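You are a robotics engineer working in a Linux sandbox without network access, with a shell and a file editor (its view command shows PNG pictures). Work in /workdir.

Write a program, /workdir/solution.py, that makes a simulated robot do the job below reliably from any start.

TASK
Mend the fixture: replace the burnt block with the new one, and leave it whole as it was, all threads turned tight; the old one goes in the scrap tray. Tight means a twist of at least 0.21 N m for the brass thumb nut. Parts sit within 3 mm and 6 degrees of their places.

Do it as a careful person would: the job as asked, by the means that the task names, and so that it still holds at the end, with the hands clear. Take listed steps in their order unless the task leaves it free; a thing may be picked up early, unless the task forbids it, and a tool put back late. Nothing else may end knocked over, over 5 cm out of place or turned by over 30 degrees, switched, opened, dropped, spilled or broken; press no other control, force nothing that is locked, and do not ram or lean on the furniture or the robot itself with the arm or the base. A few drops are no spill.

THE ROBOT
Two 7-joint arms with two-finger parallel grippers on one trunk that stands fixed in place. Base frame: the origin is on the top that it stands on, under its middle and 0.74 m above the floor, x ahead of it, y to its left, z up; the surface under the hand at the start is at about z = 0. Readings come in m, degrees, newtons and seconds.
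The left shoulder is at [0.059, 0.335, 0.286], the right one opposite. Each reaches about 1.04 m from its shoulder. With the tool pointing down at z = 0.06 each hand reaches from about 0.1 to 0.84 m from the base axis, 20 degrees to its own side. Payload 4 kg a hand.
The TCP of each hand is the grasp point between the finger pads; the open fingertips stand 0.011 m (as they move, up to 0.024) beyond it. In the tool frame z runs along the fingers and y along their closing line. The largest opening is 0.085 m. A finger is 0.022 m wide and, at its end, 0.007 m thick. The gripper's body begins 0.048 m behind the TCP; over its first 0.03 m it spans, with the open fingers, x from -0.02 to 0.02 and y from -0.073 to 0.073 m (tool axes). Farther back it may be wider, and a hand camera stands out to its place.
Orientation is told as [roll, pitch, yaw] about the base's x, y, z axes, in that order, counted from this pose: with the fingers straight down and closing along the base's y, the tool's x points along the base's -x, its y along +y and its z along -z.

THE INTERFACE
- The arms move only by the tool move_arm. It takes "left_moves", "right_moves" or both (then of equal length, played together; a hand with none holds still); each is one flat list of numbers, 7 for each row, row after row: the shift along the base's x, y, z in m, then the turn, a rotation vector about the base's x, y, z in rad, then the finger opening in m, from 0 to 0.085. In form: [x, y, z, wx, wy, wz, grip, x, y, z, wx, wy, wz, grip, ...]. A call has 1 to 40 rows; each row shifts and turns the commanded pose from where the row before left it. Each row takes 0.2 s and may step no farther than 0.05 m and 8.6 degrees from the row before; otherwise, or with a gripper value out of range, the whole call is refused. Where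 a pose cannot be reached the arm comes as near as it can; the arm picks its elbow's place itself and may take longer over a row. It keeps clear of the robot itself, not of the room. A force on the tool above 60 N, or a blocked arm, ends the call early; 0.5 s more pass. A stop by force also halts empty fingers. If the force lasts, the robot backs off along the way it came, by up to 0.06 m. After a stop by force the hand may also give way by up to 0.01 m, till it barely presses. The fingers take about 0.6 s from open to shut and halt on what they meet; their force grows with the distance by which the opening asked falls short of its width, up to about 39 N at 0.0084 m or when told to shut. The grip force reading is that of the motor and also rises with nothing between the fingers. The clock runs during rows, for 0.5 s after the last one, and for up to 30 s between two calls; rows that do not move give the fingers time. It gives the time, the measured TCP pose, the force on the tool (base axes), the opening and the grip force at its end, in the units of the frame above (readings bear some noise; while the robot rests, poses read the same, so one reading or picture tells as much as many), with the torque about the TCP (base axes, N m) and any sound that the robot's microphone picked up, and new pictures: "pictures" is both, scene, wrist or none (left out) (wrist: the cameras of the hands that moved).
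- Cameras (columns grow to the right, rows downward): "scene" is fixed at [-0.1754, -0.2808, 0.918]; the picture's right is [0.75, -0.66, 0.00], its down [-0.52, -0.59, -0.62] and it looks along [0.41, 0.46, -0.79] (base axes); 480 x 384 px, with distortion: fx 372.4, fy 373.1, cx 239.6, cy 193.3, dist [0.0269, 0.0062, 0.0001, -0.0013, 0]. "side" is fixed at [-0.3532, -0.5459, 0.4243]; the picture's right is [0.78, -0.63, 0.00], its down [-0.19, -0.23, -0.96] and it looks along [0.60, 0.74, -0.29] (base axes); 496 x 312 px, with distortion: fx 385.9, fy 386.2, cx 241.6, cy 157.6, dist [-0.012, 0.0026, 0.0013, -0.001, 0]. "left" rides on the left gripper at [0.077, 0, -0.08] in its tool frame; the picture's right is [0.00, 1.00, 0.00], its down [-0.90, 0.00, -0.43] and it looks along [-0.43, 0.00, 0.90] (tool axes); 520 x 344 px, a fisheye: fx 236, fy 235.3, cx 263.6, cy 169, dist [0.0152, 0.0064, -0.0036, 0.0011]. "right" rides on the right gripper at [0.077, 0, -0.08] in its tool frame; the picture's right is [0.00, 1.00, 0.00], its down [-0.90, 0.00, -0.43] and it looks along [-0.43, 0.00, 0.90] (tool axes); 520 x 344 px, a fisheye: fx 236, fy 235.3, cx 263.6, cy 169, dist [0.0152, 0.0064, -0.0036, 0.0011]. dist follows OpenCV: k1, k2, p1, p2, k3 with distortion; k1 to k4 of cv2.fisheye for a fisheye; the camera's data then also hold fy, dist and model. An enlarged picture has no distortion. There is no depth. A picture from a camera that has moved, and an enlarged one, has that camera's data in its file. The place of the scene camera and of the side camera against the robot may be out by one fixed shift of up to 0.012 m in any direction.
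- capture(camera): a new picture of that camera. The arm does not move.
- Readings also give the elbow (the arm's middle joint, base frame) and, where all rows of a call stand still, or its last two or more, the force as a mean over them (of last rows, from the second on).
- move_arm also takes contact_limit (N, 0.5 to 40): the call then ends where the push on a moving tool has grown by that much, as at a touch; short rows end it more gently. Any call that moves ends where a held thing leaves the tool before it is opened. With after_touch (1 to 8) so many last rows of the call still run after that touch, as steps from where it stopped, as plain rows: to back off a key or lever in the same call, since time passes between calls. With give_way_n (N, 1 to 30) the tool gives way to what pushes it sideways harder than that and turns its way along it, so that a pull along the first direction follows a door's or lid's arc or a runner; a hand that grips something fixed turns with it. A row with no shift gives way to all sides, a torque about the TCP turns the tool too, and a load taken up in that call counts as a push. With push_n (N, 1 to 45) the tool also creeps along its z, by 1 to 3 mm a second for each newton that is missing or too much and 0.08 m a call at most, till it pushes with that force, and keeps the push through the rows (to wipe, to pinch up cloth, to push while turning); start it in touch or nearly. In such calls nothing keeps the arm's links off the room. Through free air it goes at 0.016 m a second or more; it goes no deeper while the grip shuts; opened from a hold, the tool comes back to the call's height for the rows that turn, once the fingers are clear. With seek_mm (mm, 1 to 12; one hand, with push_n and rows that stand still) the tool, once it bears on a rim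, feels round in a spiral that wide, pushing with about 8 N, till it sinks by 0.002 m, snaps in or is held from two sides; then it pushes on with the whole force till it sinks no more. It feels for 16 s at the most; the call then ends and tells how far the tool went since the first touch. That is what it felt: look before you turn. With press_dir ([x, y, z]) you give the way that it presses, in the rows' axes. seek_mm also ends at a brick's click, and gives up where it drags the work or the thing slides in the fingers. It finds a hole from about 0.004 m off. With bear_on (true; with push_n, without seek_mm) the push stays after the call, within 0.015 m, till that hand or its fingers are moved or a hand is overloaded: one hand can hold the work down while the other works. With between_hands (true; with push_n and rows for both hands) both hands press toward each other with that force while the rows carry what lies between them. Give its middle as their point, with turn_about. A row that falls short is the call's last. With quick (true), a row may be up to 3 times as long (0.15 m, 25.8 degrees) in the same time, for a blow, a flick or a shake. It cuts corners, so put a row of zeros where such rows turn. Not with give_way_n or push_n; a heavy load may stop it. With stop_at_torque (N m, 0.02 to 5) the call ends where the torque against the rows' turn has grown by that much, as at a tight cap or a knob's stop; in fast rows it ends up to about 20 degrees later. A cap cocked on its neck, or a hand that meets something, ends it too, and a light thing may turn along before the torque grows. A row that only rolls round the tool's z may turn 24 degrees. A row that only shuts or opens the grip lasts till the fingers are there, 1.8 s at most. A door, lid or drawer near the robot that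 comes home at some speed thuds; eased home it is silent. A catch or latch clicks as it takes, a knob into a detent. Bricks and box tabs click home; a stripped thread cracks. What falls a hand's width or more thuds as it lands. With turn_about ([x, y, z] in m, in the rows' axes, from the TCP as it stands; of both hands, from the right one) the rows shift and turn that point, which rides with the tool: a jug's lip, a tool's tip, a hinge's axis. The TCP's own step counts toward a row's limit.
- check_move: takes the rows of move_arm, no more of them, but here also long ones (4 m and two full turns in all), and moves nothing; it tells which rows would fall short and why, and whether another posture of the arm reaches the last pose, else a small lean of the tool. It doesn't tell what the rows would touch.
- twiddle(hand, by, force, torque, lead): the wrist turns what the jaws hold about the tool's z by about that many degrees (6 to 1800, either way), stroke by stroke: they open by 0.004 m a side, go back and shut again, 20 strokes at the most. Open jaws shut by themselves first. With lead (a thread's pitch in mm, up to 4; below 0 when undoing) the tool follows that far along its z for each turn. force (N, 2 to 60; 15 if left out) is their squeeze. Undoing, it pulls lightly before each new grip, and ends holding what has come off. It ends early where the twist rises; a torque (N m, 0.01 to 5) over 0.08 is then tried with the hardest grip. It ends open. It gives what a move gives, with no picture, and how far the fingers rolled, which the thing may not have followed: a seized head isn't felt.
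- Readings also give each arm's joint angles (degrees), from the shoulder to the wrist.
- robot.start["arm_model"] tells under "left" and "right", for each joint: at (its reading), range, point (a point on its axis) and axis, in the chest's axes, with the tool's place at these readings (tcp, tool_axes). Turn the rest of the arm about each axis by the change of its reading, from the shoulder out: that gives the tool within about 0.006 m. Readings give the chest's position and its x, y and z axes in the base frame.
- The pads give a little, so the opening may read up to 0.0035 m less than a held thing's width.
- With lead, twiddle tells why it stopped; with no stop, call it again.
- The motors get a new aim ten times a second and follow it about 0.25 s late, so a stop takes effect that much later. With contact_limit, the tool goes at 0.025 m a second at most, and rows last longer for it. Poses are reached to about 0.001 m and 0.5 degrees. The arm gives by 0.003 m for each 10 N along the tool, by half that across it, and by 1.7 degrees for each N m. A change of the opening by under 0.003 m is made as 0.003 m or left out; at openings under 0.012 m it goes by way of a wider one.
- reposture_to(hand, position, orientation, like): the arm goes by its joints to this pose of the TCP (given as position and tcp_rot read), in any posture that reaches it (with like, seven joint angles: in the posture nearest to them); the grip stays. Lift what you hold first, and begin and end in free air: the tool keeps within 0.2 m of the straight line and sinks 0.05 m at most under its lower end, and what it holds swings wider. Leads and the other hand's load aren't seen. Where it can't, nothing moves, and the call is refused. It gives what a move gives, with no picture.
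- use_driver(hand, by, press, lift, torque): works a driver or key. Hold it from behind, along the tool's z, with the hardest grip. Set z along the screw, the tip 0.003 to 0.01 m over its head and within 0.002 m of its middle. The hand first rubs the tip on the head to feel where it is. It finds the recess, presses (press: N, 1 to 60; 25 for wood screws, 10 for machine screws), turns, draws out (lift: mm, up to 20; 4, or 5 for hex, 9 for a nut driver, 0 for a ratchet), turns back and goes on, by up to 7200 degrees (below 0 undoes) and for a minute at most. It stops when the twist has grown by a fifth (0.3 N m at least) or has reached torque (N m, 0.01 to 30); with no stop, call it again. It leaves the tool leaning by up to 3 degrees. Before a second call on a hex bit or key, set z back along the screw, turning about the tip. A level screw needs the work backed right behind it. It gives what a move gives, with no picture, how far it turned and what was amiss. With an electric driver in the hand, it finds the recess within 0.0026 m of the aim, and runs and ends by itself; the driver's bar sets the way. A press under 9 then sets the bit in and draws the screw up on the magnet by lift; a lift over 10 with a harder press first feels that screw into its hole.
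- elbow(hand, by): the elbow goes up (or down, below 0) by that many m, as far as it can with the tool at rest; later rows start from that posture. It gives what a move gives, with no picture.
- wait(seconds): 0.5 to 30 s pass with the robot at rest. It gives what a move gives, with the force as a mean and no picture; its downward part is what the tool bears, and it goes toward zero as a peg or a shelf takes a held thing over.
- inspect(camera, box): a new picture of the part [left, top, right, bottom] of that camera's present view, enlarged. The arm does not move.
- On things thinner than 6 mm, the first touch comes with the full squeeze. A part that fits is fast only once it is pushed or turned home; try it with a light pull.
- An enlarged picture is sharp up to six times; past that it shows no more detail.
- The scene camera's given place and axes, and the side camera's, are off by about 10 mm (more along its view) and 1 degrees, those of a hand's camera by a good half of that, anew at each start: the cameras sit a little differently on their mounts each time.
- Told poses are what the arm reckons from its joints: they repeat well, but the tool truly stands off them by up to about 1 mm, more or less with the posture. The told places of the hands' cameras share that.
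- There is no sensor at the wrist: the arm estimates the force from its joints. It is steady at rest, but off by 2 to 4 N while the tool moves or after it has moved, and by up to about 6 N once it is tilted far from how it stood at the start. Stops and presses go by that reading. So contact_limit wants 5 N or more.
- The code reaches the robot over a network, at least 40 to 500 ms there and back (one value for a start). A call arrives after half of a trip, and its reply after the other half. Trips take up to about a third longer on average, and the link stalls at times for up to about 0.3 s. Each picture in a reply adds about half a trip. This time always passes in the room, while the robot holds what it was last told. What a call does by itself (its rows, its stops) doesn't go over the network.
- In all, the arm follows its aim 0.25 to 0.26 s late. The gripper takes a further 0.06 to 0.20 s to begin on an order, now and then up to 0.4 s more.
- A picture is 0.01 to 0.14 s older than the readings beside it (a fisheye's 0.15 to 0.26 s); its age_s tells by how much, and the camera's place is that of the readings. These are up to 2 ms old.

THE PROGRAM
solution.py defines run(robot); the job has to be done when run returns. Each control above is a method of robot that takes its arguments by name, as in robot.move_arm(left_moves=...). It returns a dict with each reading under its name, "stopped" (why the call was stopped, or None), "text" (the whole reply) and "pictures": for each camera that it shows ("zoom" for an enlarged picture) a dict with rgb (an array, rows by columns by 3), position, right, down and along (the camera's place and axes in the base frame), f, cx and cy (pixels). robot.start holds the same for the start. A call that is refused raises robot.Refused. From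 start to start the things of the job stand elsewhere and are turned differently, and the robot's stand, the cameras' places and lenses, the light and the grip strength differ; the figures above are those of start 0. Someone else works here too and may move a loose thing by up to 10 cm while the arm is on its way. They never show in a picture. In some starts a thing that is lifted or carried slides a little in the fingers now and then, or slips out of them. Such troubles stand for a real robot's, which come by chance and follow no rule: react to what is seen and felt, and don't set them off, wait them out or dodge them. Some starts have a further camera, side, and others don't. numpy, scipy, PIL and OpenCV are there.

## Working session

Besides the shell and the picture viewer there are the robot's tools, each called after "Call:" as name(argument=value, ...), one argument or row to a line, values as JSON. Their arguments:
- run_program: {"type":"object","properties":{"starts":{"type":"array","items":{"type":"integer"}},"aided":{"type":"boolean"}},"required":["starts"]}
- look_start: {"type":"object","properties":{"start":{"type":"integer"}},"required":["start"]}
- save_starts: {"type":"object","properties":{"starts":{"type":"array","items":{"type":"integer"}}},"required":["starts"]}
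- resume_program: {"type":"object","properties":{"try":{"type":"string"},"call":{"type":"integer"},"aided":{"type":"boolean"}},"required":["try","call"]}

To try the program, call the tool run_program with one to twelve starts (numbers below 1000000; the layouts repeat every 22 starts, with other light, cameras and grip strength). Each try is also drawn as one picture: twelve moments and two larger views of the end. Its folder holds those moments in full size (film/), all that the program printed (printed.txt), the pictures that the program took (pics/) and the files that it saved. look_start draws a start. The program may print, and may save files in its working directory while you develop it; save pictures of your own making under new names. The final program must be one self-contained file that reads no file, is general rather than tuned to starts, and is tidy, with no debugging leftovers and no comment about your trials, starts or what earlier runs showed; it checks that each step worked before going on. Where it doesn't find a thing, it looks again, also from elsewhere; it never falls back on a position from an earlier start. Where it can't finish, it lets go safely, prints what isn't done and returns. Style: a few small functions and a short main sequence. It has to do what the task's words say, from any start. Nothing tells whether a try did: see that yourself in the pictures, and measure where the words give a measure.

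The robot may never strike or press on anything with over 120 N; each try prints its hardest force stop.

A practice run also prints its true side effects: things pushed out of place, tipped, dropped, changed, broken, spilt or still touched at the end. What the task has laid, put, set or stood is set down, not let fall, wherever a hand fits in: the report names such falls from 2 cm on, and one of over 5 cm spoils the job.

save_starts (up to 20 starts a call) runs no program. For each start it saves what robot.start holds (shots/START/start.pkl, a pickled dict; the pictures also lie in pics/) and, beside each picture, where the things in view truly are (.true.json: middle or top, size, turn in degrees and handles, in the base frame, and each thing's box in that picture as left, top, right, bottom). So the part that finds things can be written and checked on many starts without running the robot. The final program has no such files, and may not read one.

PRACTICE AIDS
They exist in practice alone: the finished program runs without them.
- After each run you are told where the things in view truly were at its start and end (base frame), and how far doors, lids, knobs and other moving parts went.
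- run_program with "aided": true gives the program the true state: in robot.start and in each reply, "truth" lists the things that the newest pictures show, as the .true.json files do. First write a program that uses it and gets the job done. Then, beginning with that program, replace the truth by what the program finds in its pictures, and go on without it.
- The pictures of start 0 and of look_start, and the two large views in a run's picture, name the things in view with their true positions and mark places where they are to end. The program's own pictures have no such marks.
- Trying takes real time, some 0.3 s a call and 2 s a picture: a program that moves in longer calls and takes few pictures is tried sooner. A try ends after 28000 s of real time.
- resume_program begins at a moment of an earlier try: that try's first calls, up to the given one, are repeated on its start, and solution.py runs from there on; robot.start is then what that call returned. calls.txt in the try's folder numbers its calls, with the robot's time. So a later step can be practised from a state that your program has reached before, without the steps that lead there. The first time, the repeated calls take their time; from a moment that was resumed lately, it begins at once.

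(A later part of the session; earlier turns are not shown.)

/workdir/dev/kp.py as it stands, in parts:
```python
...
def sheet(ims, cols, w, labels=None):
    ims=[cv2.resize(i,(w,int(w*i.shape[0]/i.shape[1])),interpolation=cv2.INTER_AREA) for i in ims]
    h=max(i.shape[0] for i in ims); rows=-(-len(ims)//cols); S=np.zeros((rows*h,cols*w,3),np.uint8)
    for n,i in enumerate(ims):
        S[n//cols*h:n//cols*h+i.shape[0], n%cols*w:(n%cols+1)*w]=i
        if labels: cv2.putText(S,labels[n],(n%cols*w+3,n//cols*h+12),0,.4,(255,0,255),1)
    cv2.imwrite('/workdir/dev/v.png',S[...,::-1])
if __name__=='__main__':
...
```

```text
truly, at the end (base frame, m): fixture base middle [0.151, 0.589, 0.071], turned -141.0 degrees; new block middle [0.15, 0.589, 0.067], turned 39.0 degrees; blue nest plate middle [0.151, 0.589, 0.083], turned -141.0 degrees; black spacer middle [0.209, 0.636, 0.1], turned -95.0 degrees; black spacer middle [0.093, 0.541, 0.1], turned -142.0 degrees; press bar middle [0.151, 0.589, 0.112], turned 39.0 degrees; brass thumb nut middle [0.209, 0.636, 0.133], turned 69.0 degrees; brass thumb nut middle [0.093, 0.541, 0.133], turned 138.0 degrees; burnt block middle [0.184, 0.124, 0.019], turned 90.0 degrees; scrap tray top [0.185, 0.14, 0.004], turned -90.0 degrees; top second small parts cabinet drawer middle [0.515, 0.298, 0.558], slid to 0.0 (shut 0.0, open 0.125); top left small parts cabinet drawer middle [0.515, 0.395, 0.558], slid to 0.0 (shut 0.0, open 0.125); top third small parts cabinet drawer middle [0.515, 0.201, 0.558], slid to 0.0 (shut 0.0, open 0.125); second second small parts cabinet drawer middle [0.515, 0.298, 0.485], slid to 0.0 (shut 0.0, open 0.125); second left small parts cabinet drawer middle [0.515, 0.395, 0.485], slid to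 0.0 (shut 0.0, open 0.125); second third small parts cabinet drawer middle [0.515, 0.201, 0.485], slid to 0.0 (shut 0.0, open 0.125)
truly, parts that move: bottom right small parts cabinet drawer slides from 0 (shut) to 125 (open) mm: 0 at the start, 0 to 0 on the way, 0 at the end; third right small parts cabinet drawer slides from 0 (shut) to 125 (open) mm: 0 at the start, 0 to 0 on the way, 0 at the end; bottom third small parts cabinet drawer slides from 0 (shut) to 125 (open) mm: 0 at the start, 0 to 0 on the way, 0 at the end; second right small parts cabinet drawer slides from 0 (shut) to 125 (open) mm: 0 at the start, 0 to 0 on the way, 0 at the end; third third small parts cabinet drawer slides from 0 (shut) to 125 (open) mm: 0 at the start, 0 to 0 on the way, 0 at the end; second third small parts cabinet drawer slides from 0 (shut) to 125 (open) mm: 0 at the start, 0 to 0 on the way, 0 at the end; second second small parts cabinet drawer slides from 0 (shut) to 125 (open) mm: 0 at the start, 0 to 0 on the way, 0 at the end; second left small parts cabinet drawer slides from 0 (shut) to 125 (open) mm: 0 at the start, 0 to 0 on the way, 0 at the end

start 107: the program ran to its end; ended at 1609 s after 669 calls; force stops 0; side effects: none; picture: runs/030_start107/film.png
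truly, at the start (base frame, m): fixture base middle [0.167, 0.029, 0.071], turned -119.0 degrees; new block middle [0.08, -0.208, 0.015], turned -110.0 degrees; blue nest plate middle [0.167, 0.029, 0.083], turned -119.0 degrees; black spacer middle [0.204, 0.095, 0.1], turned -119.0 degrees; black spacer middle [0.131, -0.037, 0.1], turned -119.0 degrees; press bar middle [0.167, 0.029, 0.112], turned -119.0 degrees; brass thumb nut middle [0.204, 0.095, 0.133], turned -119.0 degrees; brass thumb nut middle [0.131, -0.037, 0.133], turned -119.0 degrees; burnt block middle [0.167, 0.029, 0.067], turned -119.0 degrees; scrap tray top [0.235, -0.21, 0.004], turned -90.0 degrees; third right small parts cabinet drawer middle [0.565, -0.245, 0.412], slid to 0.0 (shut 0.0, open 0.125); bottom right small parts cabinet drawer middle [0.565, -0.245, 0.339], slid to 0.0 (shut 0.0, open 0.125); third third small parts cabinet drawer middle [0.565, -0.148, 0.412], slid to 0.0 (shut 0.0, open 0.125); bottom third small parts cabinet drawer middle [0.565, -0.148, 0.339], slid to 0.0 (shut 0.0, open 0.125); second right small parts cabinet drawer middle [0.565, -0.245, 0.485], slid to 0.0 (shut 0.0, open 0.125); second third small parts cabinet drawer middle [0.565, -0.148, 0.485], slid to 0.0 (shut 0.0, open 0.125)
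truly, at the end (base frame, m): fixture base middle [0.168, 0.029, 0.071], turned -119.0 degrees; new block middle [0.168, 0.029, 0.067], turned -119.0 degrees; blue nest plate middle [0.168, 0.029, 0.083], turned -119.0 degrees; black spacer middle [0.204, 0.095, 0.1], turned 130.0 degrees; black spacer middle [0.132, -0.036, 0.1], turned -164.0 degrees; press bar middle [0.168, 0.029, 0.112], turned -119.0 degrees; brass thumb nut middle [0.204, 0.095, 0.133], turned -32.0 degrees; brass thumb nut middle [0.131, -0.037, 0.133], turned -17.0 degrees; burnt block middle [0.236, -0.179, 0.019], turned 180.0 degrees; scrap tray top [0.235, -0.21, 0.004], turned -90.0 degrees; top right small parts cabinet drawer middle [0.565, -0.245, 0.558], slid to 0.0 (shut 0.0, open 0.125); second right small parts cabinet drawer middle [0.565, -0.245, 0.485], slid to 0.0 (shut 0.0, open 0.125); top third small parts cabinet drawer middle [0.565, -0.148, 0.558], slid to 0.0 (shut 0.0, open 0.125); second third small parts cabinet drawer middle [0.565, -0.148, 0.485], slid to 0.0 (shut 0.0, open 0.125); third right small parts cabinet drawer middle [0.565, -0.245, 0.412], slid to 0.0 (shut 0.0, open 0.125); top second small parts cabinet drawer middle [0.565, -0.051, 0.558], slid to 0.0 (shut 0.0, open 0.125)
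truly, parts that move: third right small parts cabinet drawer slides from 0 (shut) to 125 (open) mm: 0 at the start, 0 to 0 on the way, 0 at the end; bottom right small parts cabinet drawer slides from 0 (shut) to 125 (open) mm: 0 at the start, 0 to 0 on the way, 0 at the end; third third small parts cabinet drawer slides from 0 (shut) to 125 (open) mm: 0 at the start, 0 to 0 on the way, 0 at the end; bottom third small parts cabinet drawer slides from 0 (shut) to 125 (open) mm: 0 at the start, 0 to 0 on the way, 0 at the end; second right small parts cabinet drawer slides from 0 (shut) to 125 (open) mm: 0 at the start, 0 to 0 on the way, 0 at the end; second third small parts cabinet drawer slides from 0 (shut) to 125 (open) mm: 0 at the start, 0 to 0 on the way, 0 at the end; top right small parts cabinet drawer slides from 0 (shut) to 125 (open) mm: 0 at the start, 0 to 0 on the way, 0 at the end; top second small parts cabinet drawer slides from 0 (shut) to 125 (open) mm: 0 at the start, 0 to 0 on the way, 0 at the end

start 108: the program ran to its end; ended at 1666 s after 657 calls; force stops 0; side effects: none; picture: runs/030_start108/film.png
truly, at the start (base frame, m): fixture base middle [0.161, 0.076, 0.071], turned -108.0 degrees; new block middle [0.082, -0.143, 0.015], turned -40.0 degrees; blue nest plate middle [0.161, 0.076, 0.083], turned -108.0 degrees; black spacer middle [0.184, 0.148, 0.1], turned -108.0 degrees; black spacer middle [0.137, 0.005, 0.1], turned -108.0 degrees; press bar middle [0.161, 0.076, 0.112], turned -108.0 degrees; brass thumb nut middle [0.184, 0.148, 0.133], turned -108.0 degrees; brass thumb nut middle [0.137, 0.005, 0.133], turned -108.0 degrees; burnt block middle [0.161, 0.076, 0.067], turned -108.0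 degrees; scrap tray top [0.235, -0.26, 0.004], turned -90.0 degrees; bottom second small parts cabinet drawer middle [0.565, -0.101, 0.339], slid to 0.0 (shut 0.0, open 0.125); bottom third small parts cabinet drawer middle [0.565, -0.198, 0.339], slid to 0.0 (shut 0.0, open 0.125); third second small parts cabinet drawer middle [0.565, -0.101, 0.412], slid to 0.0 (shut 0.0, open 0.125); third third small parts cabinet drawer middle [0.565, -0.198, 0.412], slid to 0.0 (shut 0.0, open 0.125); bottom left small parts cabinet drawer middle [0.565, -0.004, 0.339], slid to 0.0 (shut 0.0, open 0.125); third left small parts cabinet drawer middle [0.565, -0.004, 0.412], slid to 0.0 (shut 0.0, open 0.125)
truly, at the end (base frame, m): fixture base middle [0.161, 0.076, 0.071], turned -108.0 degrees; new block middle [0.16, 0.077, 0.067], turned 72.0 degrees; blue nest plate middle [0.161, 0.077, 0.083], turned -108.0 degrees; black spacer middle [0.184, 0.148, 0.1], turned -41.0 degrees; black spacer middle [0.138, 0.004, 0.1], turned -145.0 degrees; press bar middle [0.161, 0.077, 0.112], turned -108.0 degrees; brass thumb nut middle [0.184, 0.148, 0.133], turned 145.0 degrees; brass thumb nut middle [0.137, 0.005, 0.133], turned -5.0 degrees; burnt block middle [0.235, -0.247, 0.019], turned -90.0 degrees; scrap tray top [0.235, -0.26, 0.004], turned -90.0 degrees; top right small parts cabinet drawer middle [0.565, -0.295, 0.558], slid to 0.0 (shut 0.0, open 0.125); top third small parts cabinet drawer middle [0.565, -0.198, 0.558], slid to 0.0 (shut 0.0, open 0.125); second right small parts cabinet drawer middle [0.565, -0.295, 0.485], slid to 0.0 (shut 0.0, open 0.125); second third small parts cabinet drawer middle [0.565, -0.198, 0.485], slid to 0.0 (shut 0.0, open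 0.125); top second small parts cabinet drawer middle [0.565, -0.101, 0.558], slid to 0.0 (shut 0.0, open 0.125); third right small parts cabinet drawer middle [0.565, -0.295, 0.412], slid to 0.0 (shut 0.0, open 0.125)
truly, parts that move: bottom second small parts cabinet drawer slides from 0 (shut) to 125 (open) mm: 0 at the start, 0 to 0 on the way, 0 at the end; bottom third small parts cabinet drawer slides from 0 (shut) to 125 (open) mm: 0 at the start, 0 to 0 on the way, 0 at the end; third second small parts cabinet drawer slides from 0 (shut) to 125 (open) mm: 0 at the start, 0 to 0 on the way, 0 at the end; third third small parts cabinet drawer slides from 0 (shut) to 125 (open) mm: 0 at the start, 0 to 0 on the way, 0 at the end; bottom left small parts cabinet drawer slides from 0 (shut) to 125 (open) mm: 0 at the start, 0 to 0 on the way, 0 at the end; third left small parts cabinet drawer slides from 0 (shut) to 125 (open) mm: 0 at the start, 0 to 0 on the way, 0 at the end; third right small parts cabinet drawer slides from 0 (shut) to 125 (open) mm: 0 at the start, 0 to 0 on the way, 0 at the end; bottom right small parts cabinet drawer slides from 0 (shut) to 125 (open) mm: 0 at the start, 0 to 0 on the way, 0 at the end

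start 109: the program ran to its end; ended at 1241 s after 528 calls; force stops 0; side effects: none; picture: runs/030_start109/film.png
truly, at the start (base frame, m): fixture base middle [0.273, 0.134, 0.071], turned -87.0 degrees; new block middle [0.028, -0.159, 0.015], turned -26.0 degrees; blue nest plate middle [0.273, 0.134, 0.083], turned -87.0 degrees; black spacer middle [0.269, 0.209, 0.1], turned -87.0 degrees; black spacer middle [0.276, 0.06, 0.1], turned -87.0 degrees; press bar middle [0.273, 0.134, 0.112], turned -87.0 degrees; brass thumb nut middle [0.269, 0.209, 0.133], turned -87.0 degrees; brass thumb nut middle [0.276, 0.06, 0.133], turned -87.0 degrees; burnt block middle [0.273, 0.134, 0.067], turned -87.0 degrees; scrap tray top [0.235, -0.21, 0.004], turned -90.0 degrees; third second small parts cabinet drawer middle [0.565, -0.052, 0.412], slid to 0.0 (shut 0.0, open 0.125); bottom second small parts cabinet drawer middle [0.565, -0.052, 0.339], slid to 0.0 (shut 0.0, open 0.125); third left small parts cabinet drawer middle [0.565, 0.045, 0.412], slid to 0.0 (shut 0.0, open 0.125); bottom left small parts cabinet drawer middle [0.565, 0.045, 0.339], slid to 0.0 (shut 0.0, open 0.125); second second small parts cabinet drawer middle [0.565, -0.052, 0.485], slid to 0.0 (shut 0.0, open 0.125); third third small parts cabinet drawer middle [0.565, -0.149, 0.412], slid to 0.0 (shut 0.0, open 0.125)
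truly, at the end (base frame, m): fixture base middle [0.273, 0.135, 0.071], turned -87.0 degrees; new block middle [0.273, 0.135, 0.067], turned 93.0 degrees; blue nest plate middle [0.273, 0.135, 0.083], turned -87.0 degrees; black spacer middle [0.269, 0.209, 0.1], turned -104.0 degrees; black spacer middle [0.276, 0.06, 0.1], turned -78.0 degrees; press bar middle [0.273, 0.135, 0.112], turned -87.0 degrees; brass thumb nut middle [0.269, 0.21, 0.133], turned 132.0 degrees; brass thumb nut middle [0.276, 0.06, 0.133], turned 120.0 degrees; burnt block middle [0.235, -0.195, 0.019], turned -120.0 degrees; scrap tray top [0.235, -0.21, 0.004], turned -90.0 degrees; top right small parts cabinet drawer middle [0.565, -0.246, 0.558], slid to 0.0 (shut 0.0, open 0.125); second right small parts cabinet drawer middle [0.565, -0.246, 0.485], slid to 0.0 (shut 0.0, open 0.125); top third small parts cabinet drawer middle [0.565, -0.149, 0.558], slid to 0.0 (shut 0.0, open 0.125); second third small parts cabinet drawer middle [0.565, -0.149, 0.485], slid to 0.0 (shut 0.0, open 0.125); third right small parts cabinet drawer middle [0.565, -0.246, 0.412], slid to 0.0 (shut 0.0, open 0.125); top second small parts cabinet drawer middle [0.565, -0.052, 0.558], slid to 0.0 (shut 0.0, open 0.125)
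truly, parts that move: third second small parts cabinet drawer slides from 0 (shut) to 125 (open) mm: 0 at the start, 0 to 0 on the way, 0 at the end; bottom second small parts cabinet drawer slides from 0 (shut) to 125 (open) mm: 0 at the start, 0 to 0 on the way, 0 at the end; third left small parts cabinet drawer slides from 0 (shut) to 125 (open) mm: 0 at the start, 0 to 0 on the way, 0 at the end; bottom left small parts cabinet drawer slides from 0 (shut) to 125 (open) mm: 0 at the start, 0 to 0 on the way, 0 at the end; second second small parts cabinet drawer slides from 0 (shut) to 125 (open) mm: 0 at the start, 0 to 0 on the way, 0 at the end; third third small parts cabinet drawer slides from 0 (shut) to 125 (open) mm: 0 at the start, 0 to 0 on the way, 0 at the end; third right small parts cabinet drawer slides from 0 (shut) to 125 (open) mm: 0 at the start, 0 to 0 on the way, 0 at the end; bottom right small parts cabinet drawer slides from 0 (shut) to 125 (open) mm: 0 at the start, 0 to 0 on the way, 0 at the end

start 110: the program ran to its end; ended at 1402 s after 579 calls; force stops 0; side effects: none; picture: runs/030_start110/film.png
truly, at the start (base frame, m): fixture base middle [0.221, 0.25, 0.071], turned -114.0 degrees; new block middle [0.059, -0.102, 0.015], turned -37.0 degrees; blue nest plate middle [0.22, 0.25, 0.083], turned -114.0 degrees; black spacer middle [0.251, 0.319, 0.1], turned -114.0 degrees; black spacer middle [0.19, 0.181, 0.1], turned -114.0 degrees; press bar middle [0.22, 0.25, 0.112], turned -114.0 degrees; brass thumb nut middle [0.251, 0.319, 0.133], turned -114.0 degrees; brass thumb nut middle [0.19, 0.181, 0.133], turned -114.0 degrees; burnt block middle [0.22, 0.25, 0.067], turned -114.0 degrees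; scrap tray top [0.235, -0.16, 0.004], turned -90.0 degrees; bottom second small parts cabinet drawer middle [0.565, -0.002, 0.339], slid to 0.0 (shut 0.0, open 0.125); third second small parts cabinet drawer middle [0.565, -0.002, 0.412], slid to 0.0 (shut 0.0, open 0.125); bottom left small parts cabinet drawer middle [0.565, 0.095, 0.339], slid to 0.0 (shut 0.0, open 0.125); third left small parts cabinet drawer middle [0.565, 0.095, 0.412], slid to 0.0 (shut 0.0, open 0.125); second second small parts cabinet drawer middle [0.565, -0.002, 0.485], slid to 0.0 (shut 0.0, open 0.125); bottom third small parts cabinet drawer middle [0.565, -0.099, 0.339], slid to 0.0 (shut 0.0, open 0.125)
truly, at the end (base frame, m): fixture base middle [0.22, 0.25, 0.071], turned -114.0 degrees; new block middle [0.221, 0.249, 0.067], turned 66.0 degrees; blue nest plate middle [0.221, 0.249, 0.083], turned -114.0 degrees; black spacer middle [0.251, 0.318, 0.1], turned 40.0 degrees; black spacer middle [0.19, 0.181, 0.1], turned -115.0 degrees; press bar middle [0.22, 0.249, 0.112], turned -114.0 degrees; brass thumb nut middle [0.251, 0.319, 0.133], turned -149.0 degrees; brass thumb nut middle [0.19, 0.181, 0.133], turned 151.0 degrees; burnt block middle [0.235, -0.13, 0.019], turned 180.0 degrees; scrap tray top [0.235, -0.16, 0.004], turned -90.0 degrees; top right small parts cabinet drawer middle [0.565, -0.196, 0.558], slid to 0.0 (shut 0.0, open 0.125); second right small parts cabinet drawer middle [0.565, -0.196, 0.485], slid to 0.0 (shut 0.0, open 0.125); top third small parts cabinet drawer middle [0.565, -0.099, 0.558], slid to 0.0 (shut 0.0, open 0.125); top left small parts cabinet drawer middle [0.565, 0.095, 0.558], slid to 0.0 (shut 0.0, open 0.125); third right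 small parts cabinet drawer middle [0.565, -0.196, 0.412], slid to 0.0 (shut 0.0, open 0.125); second third small parts cabinet drawer middle [0.565, -0.099, 0.485], slid to 0.0 (shut 0.0, open 0.125)
truly, parts that move: bottom second small parts cabinet drawer slides from 0 (shut) to 125 (open) mm: 0 at the start, 0 to 0 on the way, 0 at the end; third second small parts cabinet drawer slides from 0 (shut) to 125 (open) mm: 0 at the start, 0 to 0 on the way, 0 at the end; bottom left small parts cabinet drawer slides from 0 (shut) to 125 (open) mm: 0 at the start, 0 to 0 on the way, 0 at the end; third left small parts cabinet drawer slides from 0 (shut) to 125 (open) mm: 0 at the start, 0 to 0 on the way, 0 at the end; second second small parts cabinet drawer slides from 0 (shut) to 125 (open) mm: 0 at the start, 0 to 0 on the way, 0 at the end; bottom third small parts cabinet drawer slides from 0 (shut) to 125 (open) mm: 0 at the start, 0 to 0 on the way, 0 at the end; second right small parts cabinet drawer slides from 0 (shut) to 125 (open) mm: 0 at the start, 0 to 0 on the way, 0 at the end; third right small parts cabinet drawer slides from 0 (shut) to 125 (open) mm: 0 at the start, 0 to 0 on the way, 0 at the end

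start 111: the program ran to its end; ended at 1620 s after 597 calls; force stops 0; side effects: none; picture: runs/030_start111/film.png
truly, at the start (base frame, m): fixture base middle [0.212, -0.045, 0.071], turned -87.0 degrees; new block middle [0.022, -0.139, 0.015], turned 172.0 degrees; blue nest plate middle [0.212, -0.045, 0.083], turned -87.0 degrees; black spacer middle [0.208, 0.03, 0.1], turned -87.0 degrees; black spacer middle [0.217, -0.12, 0.1], turned -87.0 degrees; press bar middle [0.212, -0.045, 0.112], turned -87.0 degrees; brass thumb nut middle [0.208, 0.03, 0.133], turned -87.0 degrees; brass thumb nut middle [0.217, -0.12, 0.133], turned -87.0 degrees; burnt block middle [0.212, -0.045, 0.067], turned -87.0 degrees; scrap tray top [0.235, -0.31, 0.004], turned -90.0 degrees; third left small parts cabinet drawer middle [0.565, -0.055, 0.412], slid to 0.0 (shut 0.0, open 0.125); bottom left small parts cabinet drawer middle [0.565, -0.055, 0.339], slid to 0.0 (shut 0.0, open 0.125); second left small parts cabinet drawer middle [0.565, -0.055, 0.485], slid to 0.0 (shut 0.0, open 0.125); third second small parts cabinet drawer middle [0.565, -0.152, 0.412], slid to 0.0 (shut 0.0, open 0.125); top left small parts cabinet drawer middle [0.565, -0.055, 0.558], slid to 0.0 (shut 0.0, open 0.125); bottom second small parts cabinet drawer middle [0.565, -0.152, 0.339], slid to 0.0 (shut 0.0, open 0.125)
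truly, at the end (base frame, m): fixture base middle [0.212, -0.045, 0.071], turned -87.0 degrees; new block middle [0.213, -0.045, 0.067], turned -87.0 degrees; blue nest plate middle [0.212, -0.044, 0.083], turned -87.0 degrees; black spacer middle [0.208, 0.03, 0.1], turned -64.0 degrees; black spacer middle [0.216, -0.12, 0.1], turned -92.0 degrees; press bar middle [0.212, -0.044, 0.112], turned -87.0 degrees; brass thumb nut middle [0.208, 0.03, 0.133], turned 124.0 degrees; brass thumb nut middle [0.217, -0.12, 0.133], turned 170.0 degrees; burnt block middle [0.236, -0.297, 0.019], turned -120.0 degrees; scrap tray top [0.235, -0.31, 0.004], turned -90.0 degrees; top right small parts cabinet drawer middle [0.565, -0.346, 0.558], slid to 0.0 (shut 0.0, open 0.125); top third small parts cabinet drawer middle [0.565, -0.249, 0.558], slid to 0.0 (shut 0.0, open 0.125); second right small parts cabinet drawer middle [0.565, -0.346, 0.485], slid to 0.0 (shut 0.0, open 0.125); second third small parts cabinet drawer middle [0.565, -0.249, 0.485], slid to 0.0 (shut 0.0, open 0.125); top second small parts cabinet drawer middle [0.565, -0.152, 0.558], slid to 0.0 (shut 0.0, open 0.125); second second small parts cabinet drawer middle [0.565, -0.152, 0.485], slid to 0.0 (shut 0.0, open 0.125)
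truly, parts that move: third left small parts cabinet drawer slides from 0 (shut) to 125 (open) mm: 0 at the start, 0 to 0 on the way, 0 at the end; bottom left small parts cabinet drawer slides from 0 (shut) to 125 (open) mm: 0 at the start, 0 to 0 on the way, 0 at the end; second left small parts cabinet drawer slides from 0 (shut) to 125 (open) mm: 0 at the start, 0 to 0 on the way, 0 at the end; third second small parts cabinet drawer slides from 0 (shut) to 125 (open) mm: 0 at the start, 0 to 0 on the way, 0 at the end; top left small parts cabinet drawer slides from 0 (shut) to 125 (open) mm: 0 at the start, 0 to 0 on the way, 0 at the end; bottom second small parts cabinet drawer slides from 0 (shut) to 125 (open) mm: 0 at the start, 0 to 0 on the way, 0 at the end; third right small parts cabinet drawer slides from 0 (shut) to 125 (open) mm: 0 at the start, 0 to 0 on the way, 0 at the end; third third small parts cabinet drawer slides from 0 (shut) to 125 (open) mm: 0 at the start, 0 to 0 on the way, 0 at the end
```

View /workdir/runs/030_start102/film.png

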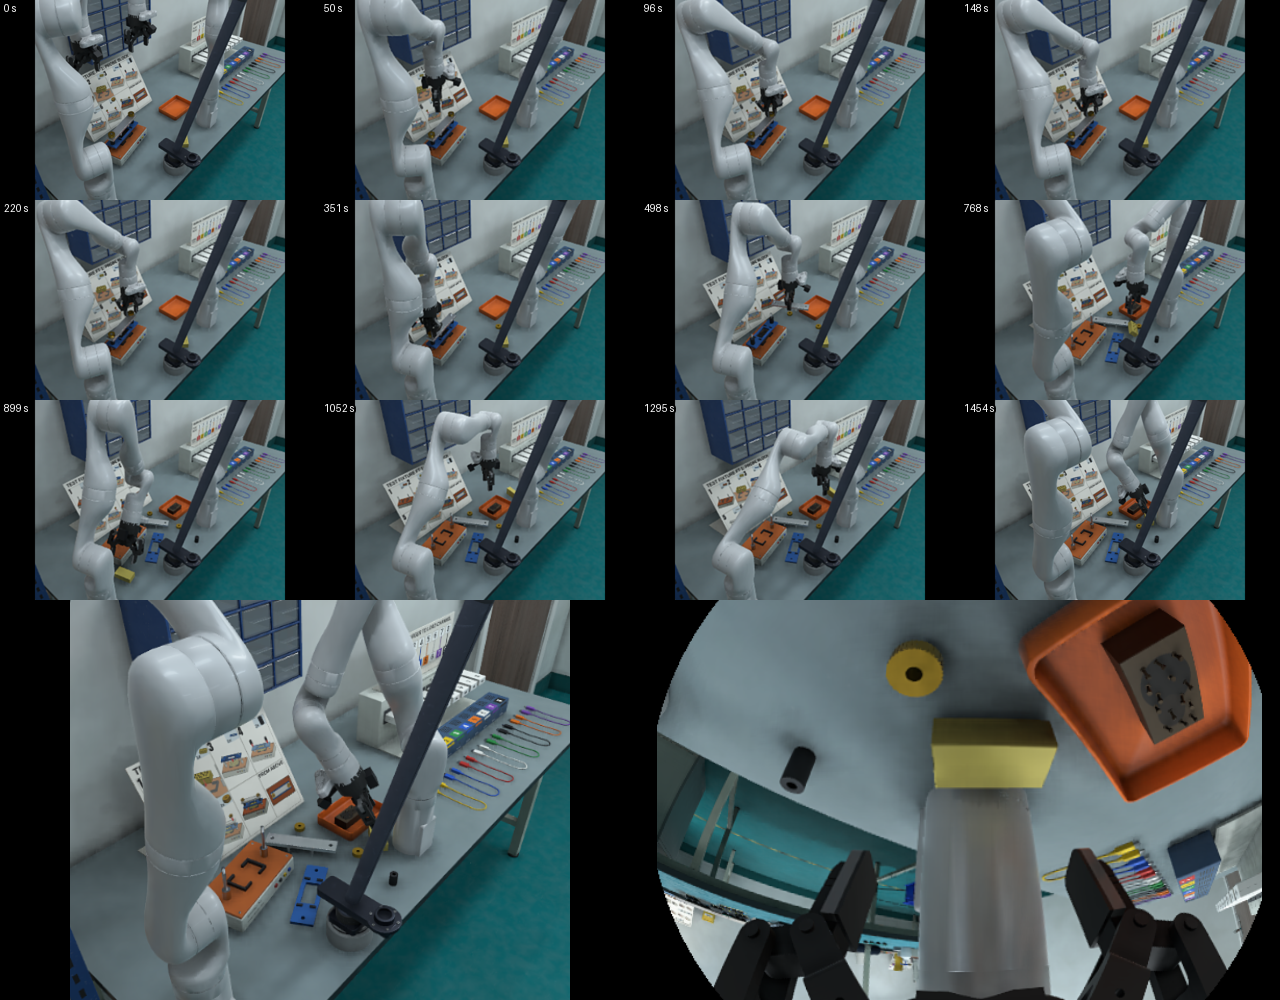

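```bash
cd /workdir/runs/030_start102; ls; ls pics | wc -l; tail -60 calls.txt | cut -c1-200
```

```text
calls.txt
film
film.png
pics
printed.txt
solution.py
200
551 1327.2 s reposture_to
552 1330.4 s move_arm
553 1333.6 s move_arm
554 1336.0 s move_arm
555 1336.4 s inspect
556 1337.9 s move_arm
557 1339.1 s move_arm
558 1340.5 s move_arm
559 1342.3 s move_arm
560 1343.9 s move_arm
561 1345.6 s move_arm
562 1346.8 s move_arm
563 1348.5 s move_arm
564 1348.9 s inspect
565 1350.5 s move_arm
566 1352.0 s move_arm
567 1355.4 s move_arm
568 1357.1 s reposture_to
569 1358.7 s reposture_to
570 1359.0 s capture
571 1362.1 s move_arm
572 1364.1 s move_arm
573 1366.2 s move_arm
574 1368.7 s reposture_to
575 1369.0 s capture
576 1372.4 s move_arm
577 1375.9 s move_arm
578 1378.1 s move_arm
579 1380.4 s reposture_to
580 1380.7 s capture
581 1388.6 s move_arm
582 1389.1 s inspect
583 1392.5 s move_arm
584 1393.9 s reposture_to
585 1396.4 s move_arm
586 1398.2 s reposture_to
587 1400.6 s move_arm
588 1401.0 s inspect
589 1404.8 s move_arm
590 1406.4 s reposture_to
591 1407.9 s reposture_to
592 1410.4 s move_arm
593 1411.8 s reposture_to
594 1412.2 s inspect
595 1422.5 s move_arm
596 1424.4 s reposture_to
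597 1427.0 s move_arm
598 1431.1 s reposture_to
599 1433.8 s reposture_to
600 1436.6 s reposture_to
601 1440.0 s reposture_to
602 1442.6 s move_arm
603 1444.4 s move_arm
604 1444.8 s inspect
605 1446.4 s move_arm
606 1447.7 s move_arm
607 1448.0 s inspect
608 1451.8 s move_arm
609 1452.9 s move_arm
610 1454.3 s move_arm
```

```bash
cd /workdir/runs/030_start102; ls pics | grep png | tail -62 | tr '\n' ' '; cat > /tmp/m.py <<'E'
import sys,glob,cv2,numpy as np
fs=sorted(glob.glob(sys.argv[1]+'/pics/*.png'))[int(sys.argv[2]):int(sys.argv[3])]
ims=[]
for f in fs:
    im=cv2.imread(f); s=180/im.shape[0]; im=cv2.resize(im,None,fx=s,fy=s)
    c=np.zeros((180,200,3),np.uint8); w=min(200,im.shape[1]); x=(im.shape[1]-w)//2; c[:,:w]=im[:,x:x+w]
    cv2.putText(c,f.split('/')[-1][:-4],(2,12),0,0.4,(0,0,255),1); ims.append(c)
while len(ims)%8: ims.append(np.zeros((180,200,3),np.uint8))
cv2.imwrite('/workdir/dev/v.png',np.vstack([np.hstack(ims[i:i+8]) for i in range(0,len(ims),8)]))
E
cp /tmp/m.py /workdir/dev/pics.py; python3 /workdir/dev/pics.py . 44 100
```

```text
310_zoom.png 316_zoom.png 321_zoom.png 330_zoom.png 335_zoom.png 338_zoom.png 343_zoom.png 346_zoom.png 350_zoom.png 353_zoom.png 365_zoom.png 372_zoom.png 387_zoom.png 391_zoom.png 404_zoom.png 411_zoom.png 419_left.png 423_left.png 428_left.png 430_zoom.png 433_zoom.png 440_zoom.png 444_zoom.png 446_zoom.png 457_zoom.png 463_zoom.png 472_left.png 477_left.png 482_left.png 485_zoom.png 491_zoom.png 497_zoom.png 501_left.png 506_left.png 513_left.png 518_left.png 523_left.png 529_left.png 531_zoom.png 536_zoom.png 542_zoom.png 548_left.png 554_left.png 560_left.png 567_left.png 572_left.png 577_left.png 579_zoom.png 584_zoom.png 589_zoom.png 594_zoom.png 598_zoom.png 613_zoom.png 622_zoom.png 628_left.png 634_left.png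 639_left.png 641_zoom.png 647_zoom.png 653_zoom.png 664_zoom.png 667_zoom.png 
```

View /workdir/dev/v.png

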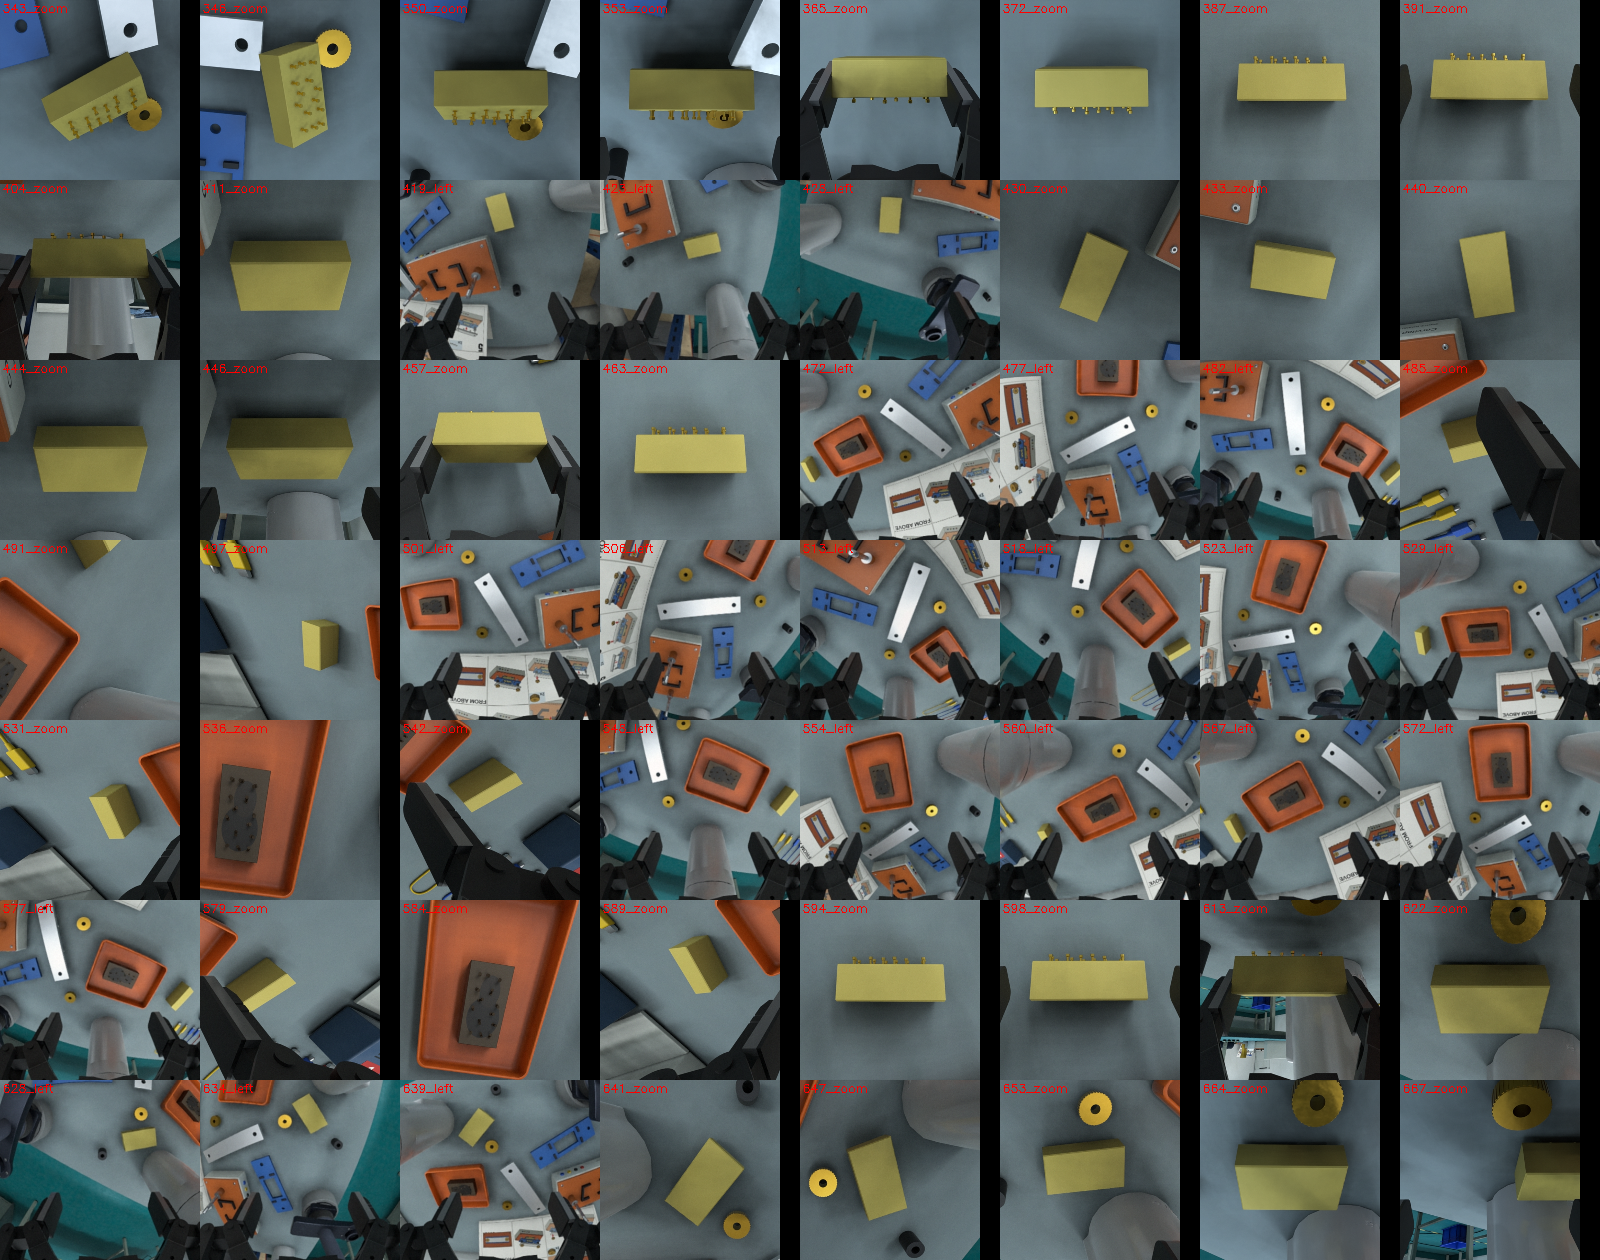

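```bash
cd /workdir/dev; cat dbg.py drop.py ld.py lg.sh; for r in ../runs/030_*; do echo $r $(grep -c capture $r/calls.txt); done
```

```text
# ---- debug wrappers (dev only) ----
import pickle, time, functools, warnings
warnings.filterwarnings('ignore', message='Gimbal')
np.set_printoptions(suppress=True, linewidth=200)
_f = open('log.txt', 'w')
def log(*a): print(*a, file=_f, flush=True)
TRUTH, STATE = {}, dict(tag='', part=None, job=None, t=0)
NAMES = {'nest plate': 'blue nest plate', 'spacer': 'black spacer', 'thumb nut': 'brass thumb nut'}
RISE = {'fixture base': 0.019, 'new block': 0.003, 'burnt block': 0.003, 'nest plate': 0.002, 'press bar': -0.013, 'thumb nut': -0.0027}
def note_truth(reply):
    seen = {}
    for t in reply.get('truth', []) or []:
        if 'drawer' not in t['name'] and 'centre' in t: seen.setdefault(t['name'], []).append(t)
    TRUTH.update(seen)
def show(part, at=None):
    at = part.frame if at is None else at
    c = (at @ [0, 0, RISE.get(part.name, 0), 1])[:3]; ts = TRUTH.get(NAMES.get(part.name, part.name), []); out = ''
    if ts:
        t = min(ts, key=lambda t: np.linalg.norm(c - t['centre']))
        out = f"e {((t['centre'] - c) * 1000).round(1)}" + ('' if part.round else f" yaw {(t['yaw'] - np.degrees(pose_of(at)[5]) + 90) % 180 - 90:.1f}") + f" tilt {t.get('tilt')}"
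    return f"{part.name} {(c * 1000).round().astype(int)} lean {np.degrees(lean(at)):.0f} {out}"
class Spy:
    def __init__(s, robot): s.r = robot; s.start = robot.start; s.Refused = robot.Refused
    def __getattr__(s, name):
        def call(**k):
            try: reply = getattr(s.r, name)(**k)
            except s.r.Refused as e: log('REFUSED', name, str(e)[:300]); raise
            note_truth(reply); STATE['n'] = STATE.get('n', 0) + 1
            side = k.get('hand') or ('left' if 'left_moves' in k else 'right' if 'right_moves' in k else None)
            if side:
                get = lambda n: np.array(reply[side + '_' + n]); STATE['t'] = reply['time']
                extra = [l for l in reply['text'].split('\n') if not l.startswith(('left_', 'right_', 'chest', 'time', 'stop')) and 'joints allow' not in l]
                log('  ', side[0], STATE['n'], reply['time'], (get('position') * 1000).round(1), get('tcp_rot'), 'F', get('force'), 'T', get('wrist_torque')[2], 'o', round(float(get('opening')) * 1000, 1), get('gripper_force'),
                    'q', get('joint angles').round().astype(int), *([f'!{name}'] if name == 'twiddle' else ['!seek'] if 'seek_mm' in k else []), (reply['stopped'] or '').split('; the comm')[0].replace('the force on the tool changed by as much as was asked', 'CONTACT'), *[e[:300] for e in extra])
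                if 'left the tool' in (reply['stopped'] or ''): print('DROP', STATE['part'].name, STATE['tag'], get('position'))
            return reply
        return call
def wrap_method(cls, name, before=None, after=None):
    inner = getattr(cls, name)
    @functools.wraps(inner)
    def outer(*a, **k):
        old = STATE['tag']
        if before: before(*a, **k)
        try: out = inner(*a, **k)
        except Trouble as t:
            if not getattr(t, 'told', 0): t.told = 1; log('TROUBLE', t, '|', show(STATE['part']) if STATE['part'] else ''); STATE.setdefault('troubles', []).append(str(t))
            raise
        finally: STATE['tag'] = old
        if after: after(out, *a, **k)
        return out
    setattr(cls, name, outer)
def tagged(name, which=0):
    def before(job, *a, **k):
        STATE['tag'] = name; STATE['job'] = job
        if which is not None: STATE['part'] = a[which]
        if name in ('bring', 'undo', 'tighten', 'find', 'drag'): log('==', name, a[0].name, STATE['t'])
    return before
def kept(view, arm, points=None):
    part = STATE['part']
    if part is None or not hasattr(view, 'picture'): return
    job = STATE['job']
    with open('kept.pkl', 'ab') as f:
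        pickle.dump(dict(tag=STATE['tag'], name=part.name, at=part.frame, mount=arm.mount, colour=arm.bench_colour, hand=arm.frame, truth=dict(TRUTH), zoom=points is not None, side=arm.side,
                         parts=[(p.name, p.frame, p is part, p.on is job.base) for p in job.bench.parts], fixed=job.bench.fixed.astype(np.float16) if STATE['tag'] == 'find' and points is None else None,
                         picture={k: v for k, v in view.picture.items() if k != 'rgb'}, png=cv2.imencode('.png', view.picture['rgb'])[1]), f)
wrap_method(Arm, 'look', after=kept)
wrap_method(Part, 'fit', after=lambda out, part, views, at, *a, **k: STATE['tag'] not in ('calibrate', 'refit') and log('fit', STATE['tag'], len(views), show(part, out[1]), 'by', ((out[1] - at)[:3, 3] * 1000).round(1), 'seen', round(out[0], 2)))
wrap_method(Part, 'refit', lambda *a, **k: STATE.update(tag='refit'), lambda out, part, views, at, *a, **k: log('refit', STATE['tag'], len(views), *a[1:], show(part, out[1]), 'by', ((out[1] - at)[:3, 3] * 1000).round(1), 'seen', round(out[0], 2)))
wrap_method(Bench, 'search', after=lambda out, bench, views, part, *a: log('search', show(part, out[1]), round(float(out[0]), 2)))
wrap_method(Job, 'survey', tagged('survey', None), lambda out, job: log('main', job.main.side))
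wrap_method(Job, 'calibrate', tagged('calibrate'), lambda out, job, thing, arm: log('calib', arm.side, show(thing), (pose_of(arm.mount) * 1000).round(1)))
wrap_method(Job, 'keep_room', after=lambda out, job: log('kept', [(w, p.mean(0).round(2)) for w, p in job.bench.kept]))
wrap_method(Job, 'plan', after=lambda out, job, part, goals, on=None: log('plan', len(goals), *([out[0].side, 'from', pose_of(part.frame @ out[1]).round(2), 'to', pose_of(out[2] @ out[1]).round(2)] if out else ['none'])))
wrap_method(Job, 'travel')
for n in ('bring', 'undo', 'tighten', 'locate', 'drag'): wrap_method(Job, n, tagged(n))
wrap_method(Job, 'find', tagged('find'), lambda out, job, part: log('FOUND', show(part)))
for n in ('pick', 'put'): wrap_method(Job, n, tagged(n, 1))
_run = run
def run(robot):
    try: _run(Spy(robot))
    except Exception as e:
        import traceback; log(traceback.format_exc()); print('CRASH', repr(e)[:150], [(f.name, f.lineno) for f in traceback.extract_tb(e.__traceback__) if f.name != 'outer'][-3:])
    print('t', STATE['t'], 'troubles', len(STATE.get('troubles', [])), sorted({t[:32] for t in STATE.get('troubles', [])})[:5])

# ---- forced drops (dev only) ----
CHANCE = dict.fromkeys(['thumb nut', 'spacer', 'nest plate', 'press bar', 'new block', 'burnt block'], 0.45)
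_get = Spy.__getattr__
def _getattr(s, name):
    call = _get(s, name)
    if name != 'move_arm': return call
    def move(**k):
        if not STATE.get('armed') or STATE['tag'] != 'put': return call(**k)
        key = [n for n in k if n.endswith('_moves')][0]; rows = np.reshape(k[key], (-1, 7)); STATE['armed'] = 0
        gap = rows[0, 6]; rows = rows[:int(STATE['rng'].integers(1, len(rows))) + 3].copy(); rows[-3:, 6] = min(gap + 0.022, 0.085)
        call(**{key: rows.ravel().tolist()}); reply = dict(call(**{key: [0.0] * 6 + [gap]})); reply['stopped'] = 'the held thing left the tool'
        log('FORCED', STATE['part'].name, np.round(reply[key[:-5] + 'position'], 3)); STATE['dropped'] = 1
        return reply
    return move
Spy.__getattr__ = _getattr
_insist = Job.insist
def insist(job, step, part, *where):
    if step.__name__ == 'tighten': return
    rng = STATE.setdefault('rng', np.random.default_rng(int(job.robot.start['pictures']['scene']['rgb'].sum()) + SEED))
    STATE.update(armed=step.__name__ == 'bring' and rng.random() < CHANCE[part.name], dropped=0, first=None); n = len(STATE.setdefault('troubles', [])); t = STATE['t']
    try: _insist(job, step, part, *where); out = 'ok'
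    except Trouble as e:
        out = 'FAIL'; job.let_go()
        if part.on in job.arms: part.note(part.frame)
    if STATE['dropped'] or len(STATE['troubles']) > n: log('OUT', out, part.name, 'back' if where else 'off', 'drop' * STATE['dropped'], round(STATE['t'] - t), '|', STATE['first'], '|', [x.replace(part.name, '')[:24] for x in STATE['troubles'][n + STATE['dropped']:]][:5])
    if out == 'FAIL': raise Trouble('stop')
Job.insist = insist
def _first(out, job, part):
    if not STATE.get('first'): STATE['first'] = show(part)[len(part.name):]
wrap_method(Job, 'find', after=_first)
SEED = 2
import sys,types; sys.path.insert(0,'/workdir/dev')
from kp import *
np.set_printoptions(suppress=True, linewidth=200, precision=3)
for f in ('p0','p1','p2','p3','p4'): exec(compile(open(f'/workdir/dev/{f}.py').read(),f,'exec'))
def view(k):
    p=dict(k['picture']); p['rgb']=rgb(k); return View(p,types.SimpleNamespace(mount=k['mount'],bench_colour=k['colour']))
JOBPARTS=None
def parts():
    r=types.SimpleNamespace(start=pickle.load(open('/workdir/shots/0/start.pkl','rb'))); j=Job(r)
    return {p.name:p for p in [j.tray,j.base,j.new,*j.riders]}
PART=parts()
NAMES = {'nest plate': 'blue nest plate', 'spacer': 'black spacer', 'thumb nut': 'brass thumb nut'}
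RISE = {'fixture base': 0.019, 'new block': 0.003, 'burnt block': 0.003, 'nest plate': 0.002, 'press bar': -0.013, 'thumb nut': -0.0027}
def drawn(v,part,at,cls=False):
    im=(np.dstack([v.classes[part.colour].clip(0,1)*255]*3) if cls else v.picture['rgb']).astype(np.uint8).copy(); e=v.edges(part,at,0.001); m=abs(v.misfit(e,at))<0.0007
    for p,c,g in zip(v.project(placed(at,e[0])),e[3],m): cv2.circle(im,tuple(int(x) for x in p),3,(0,255,0) if c>.6 and g else (255,0,0) if c>.6 else (0,128,255),-1)
    return im
#!/bin/bash
# lg.sh run [width]: short log
grep -v -E "^   [lr] .*\] $" runs/$1/log.txt | sed 's/ q \[[^]]*\]//; s/  */ /g; s/\[ /[/g; s/stopped in row/row/; s/([a-z]* hand)//' | cut -c1-${2:-170}
../runs/030_start100 2
../runs/030_start101 2
../runs/030_start102 26
../runs/030_start103 2
../runs/030_start104 8
../runs/030_start105 2
../runs/030_start106 2
../runs/030_start107 5
../runs/030_start108 5
../runs/030_start109 2
../runs/030_start110 2
../runs/030_start111 5
```

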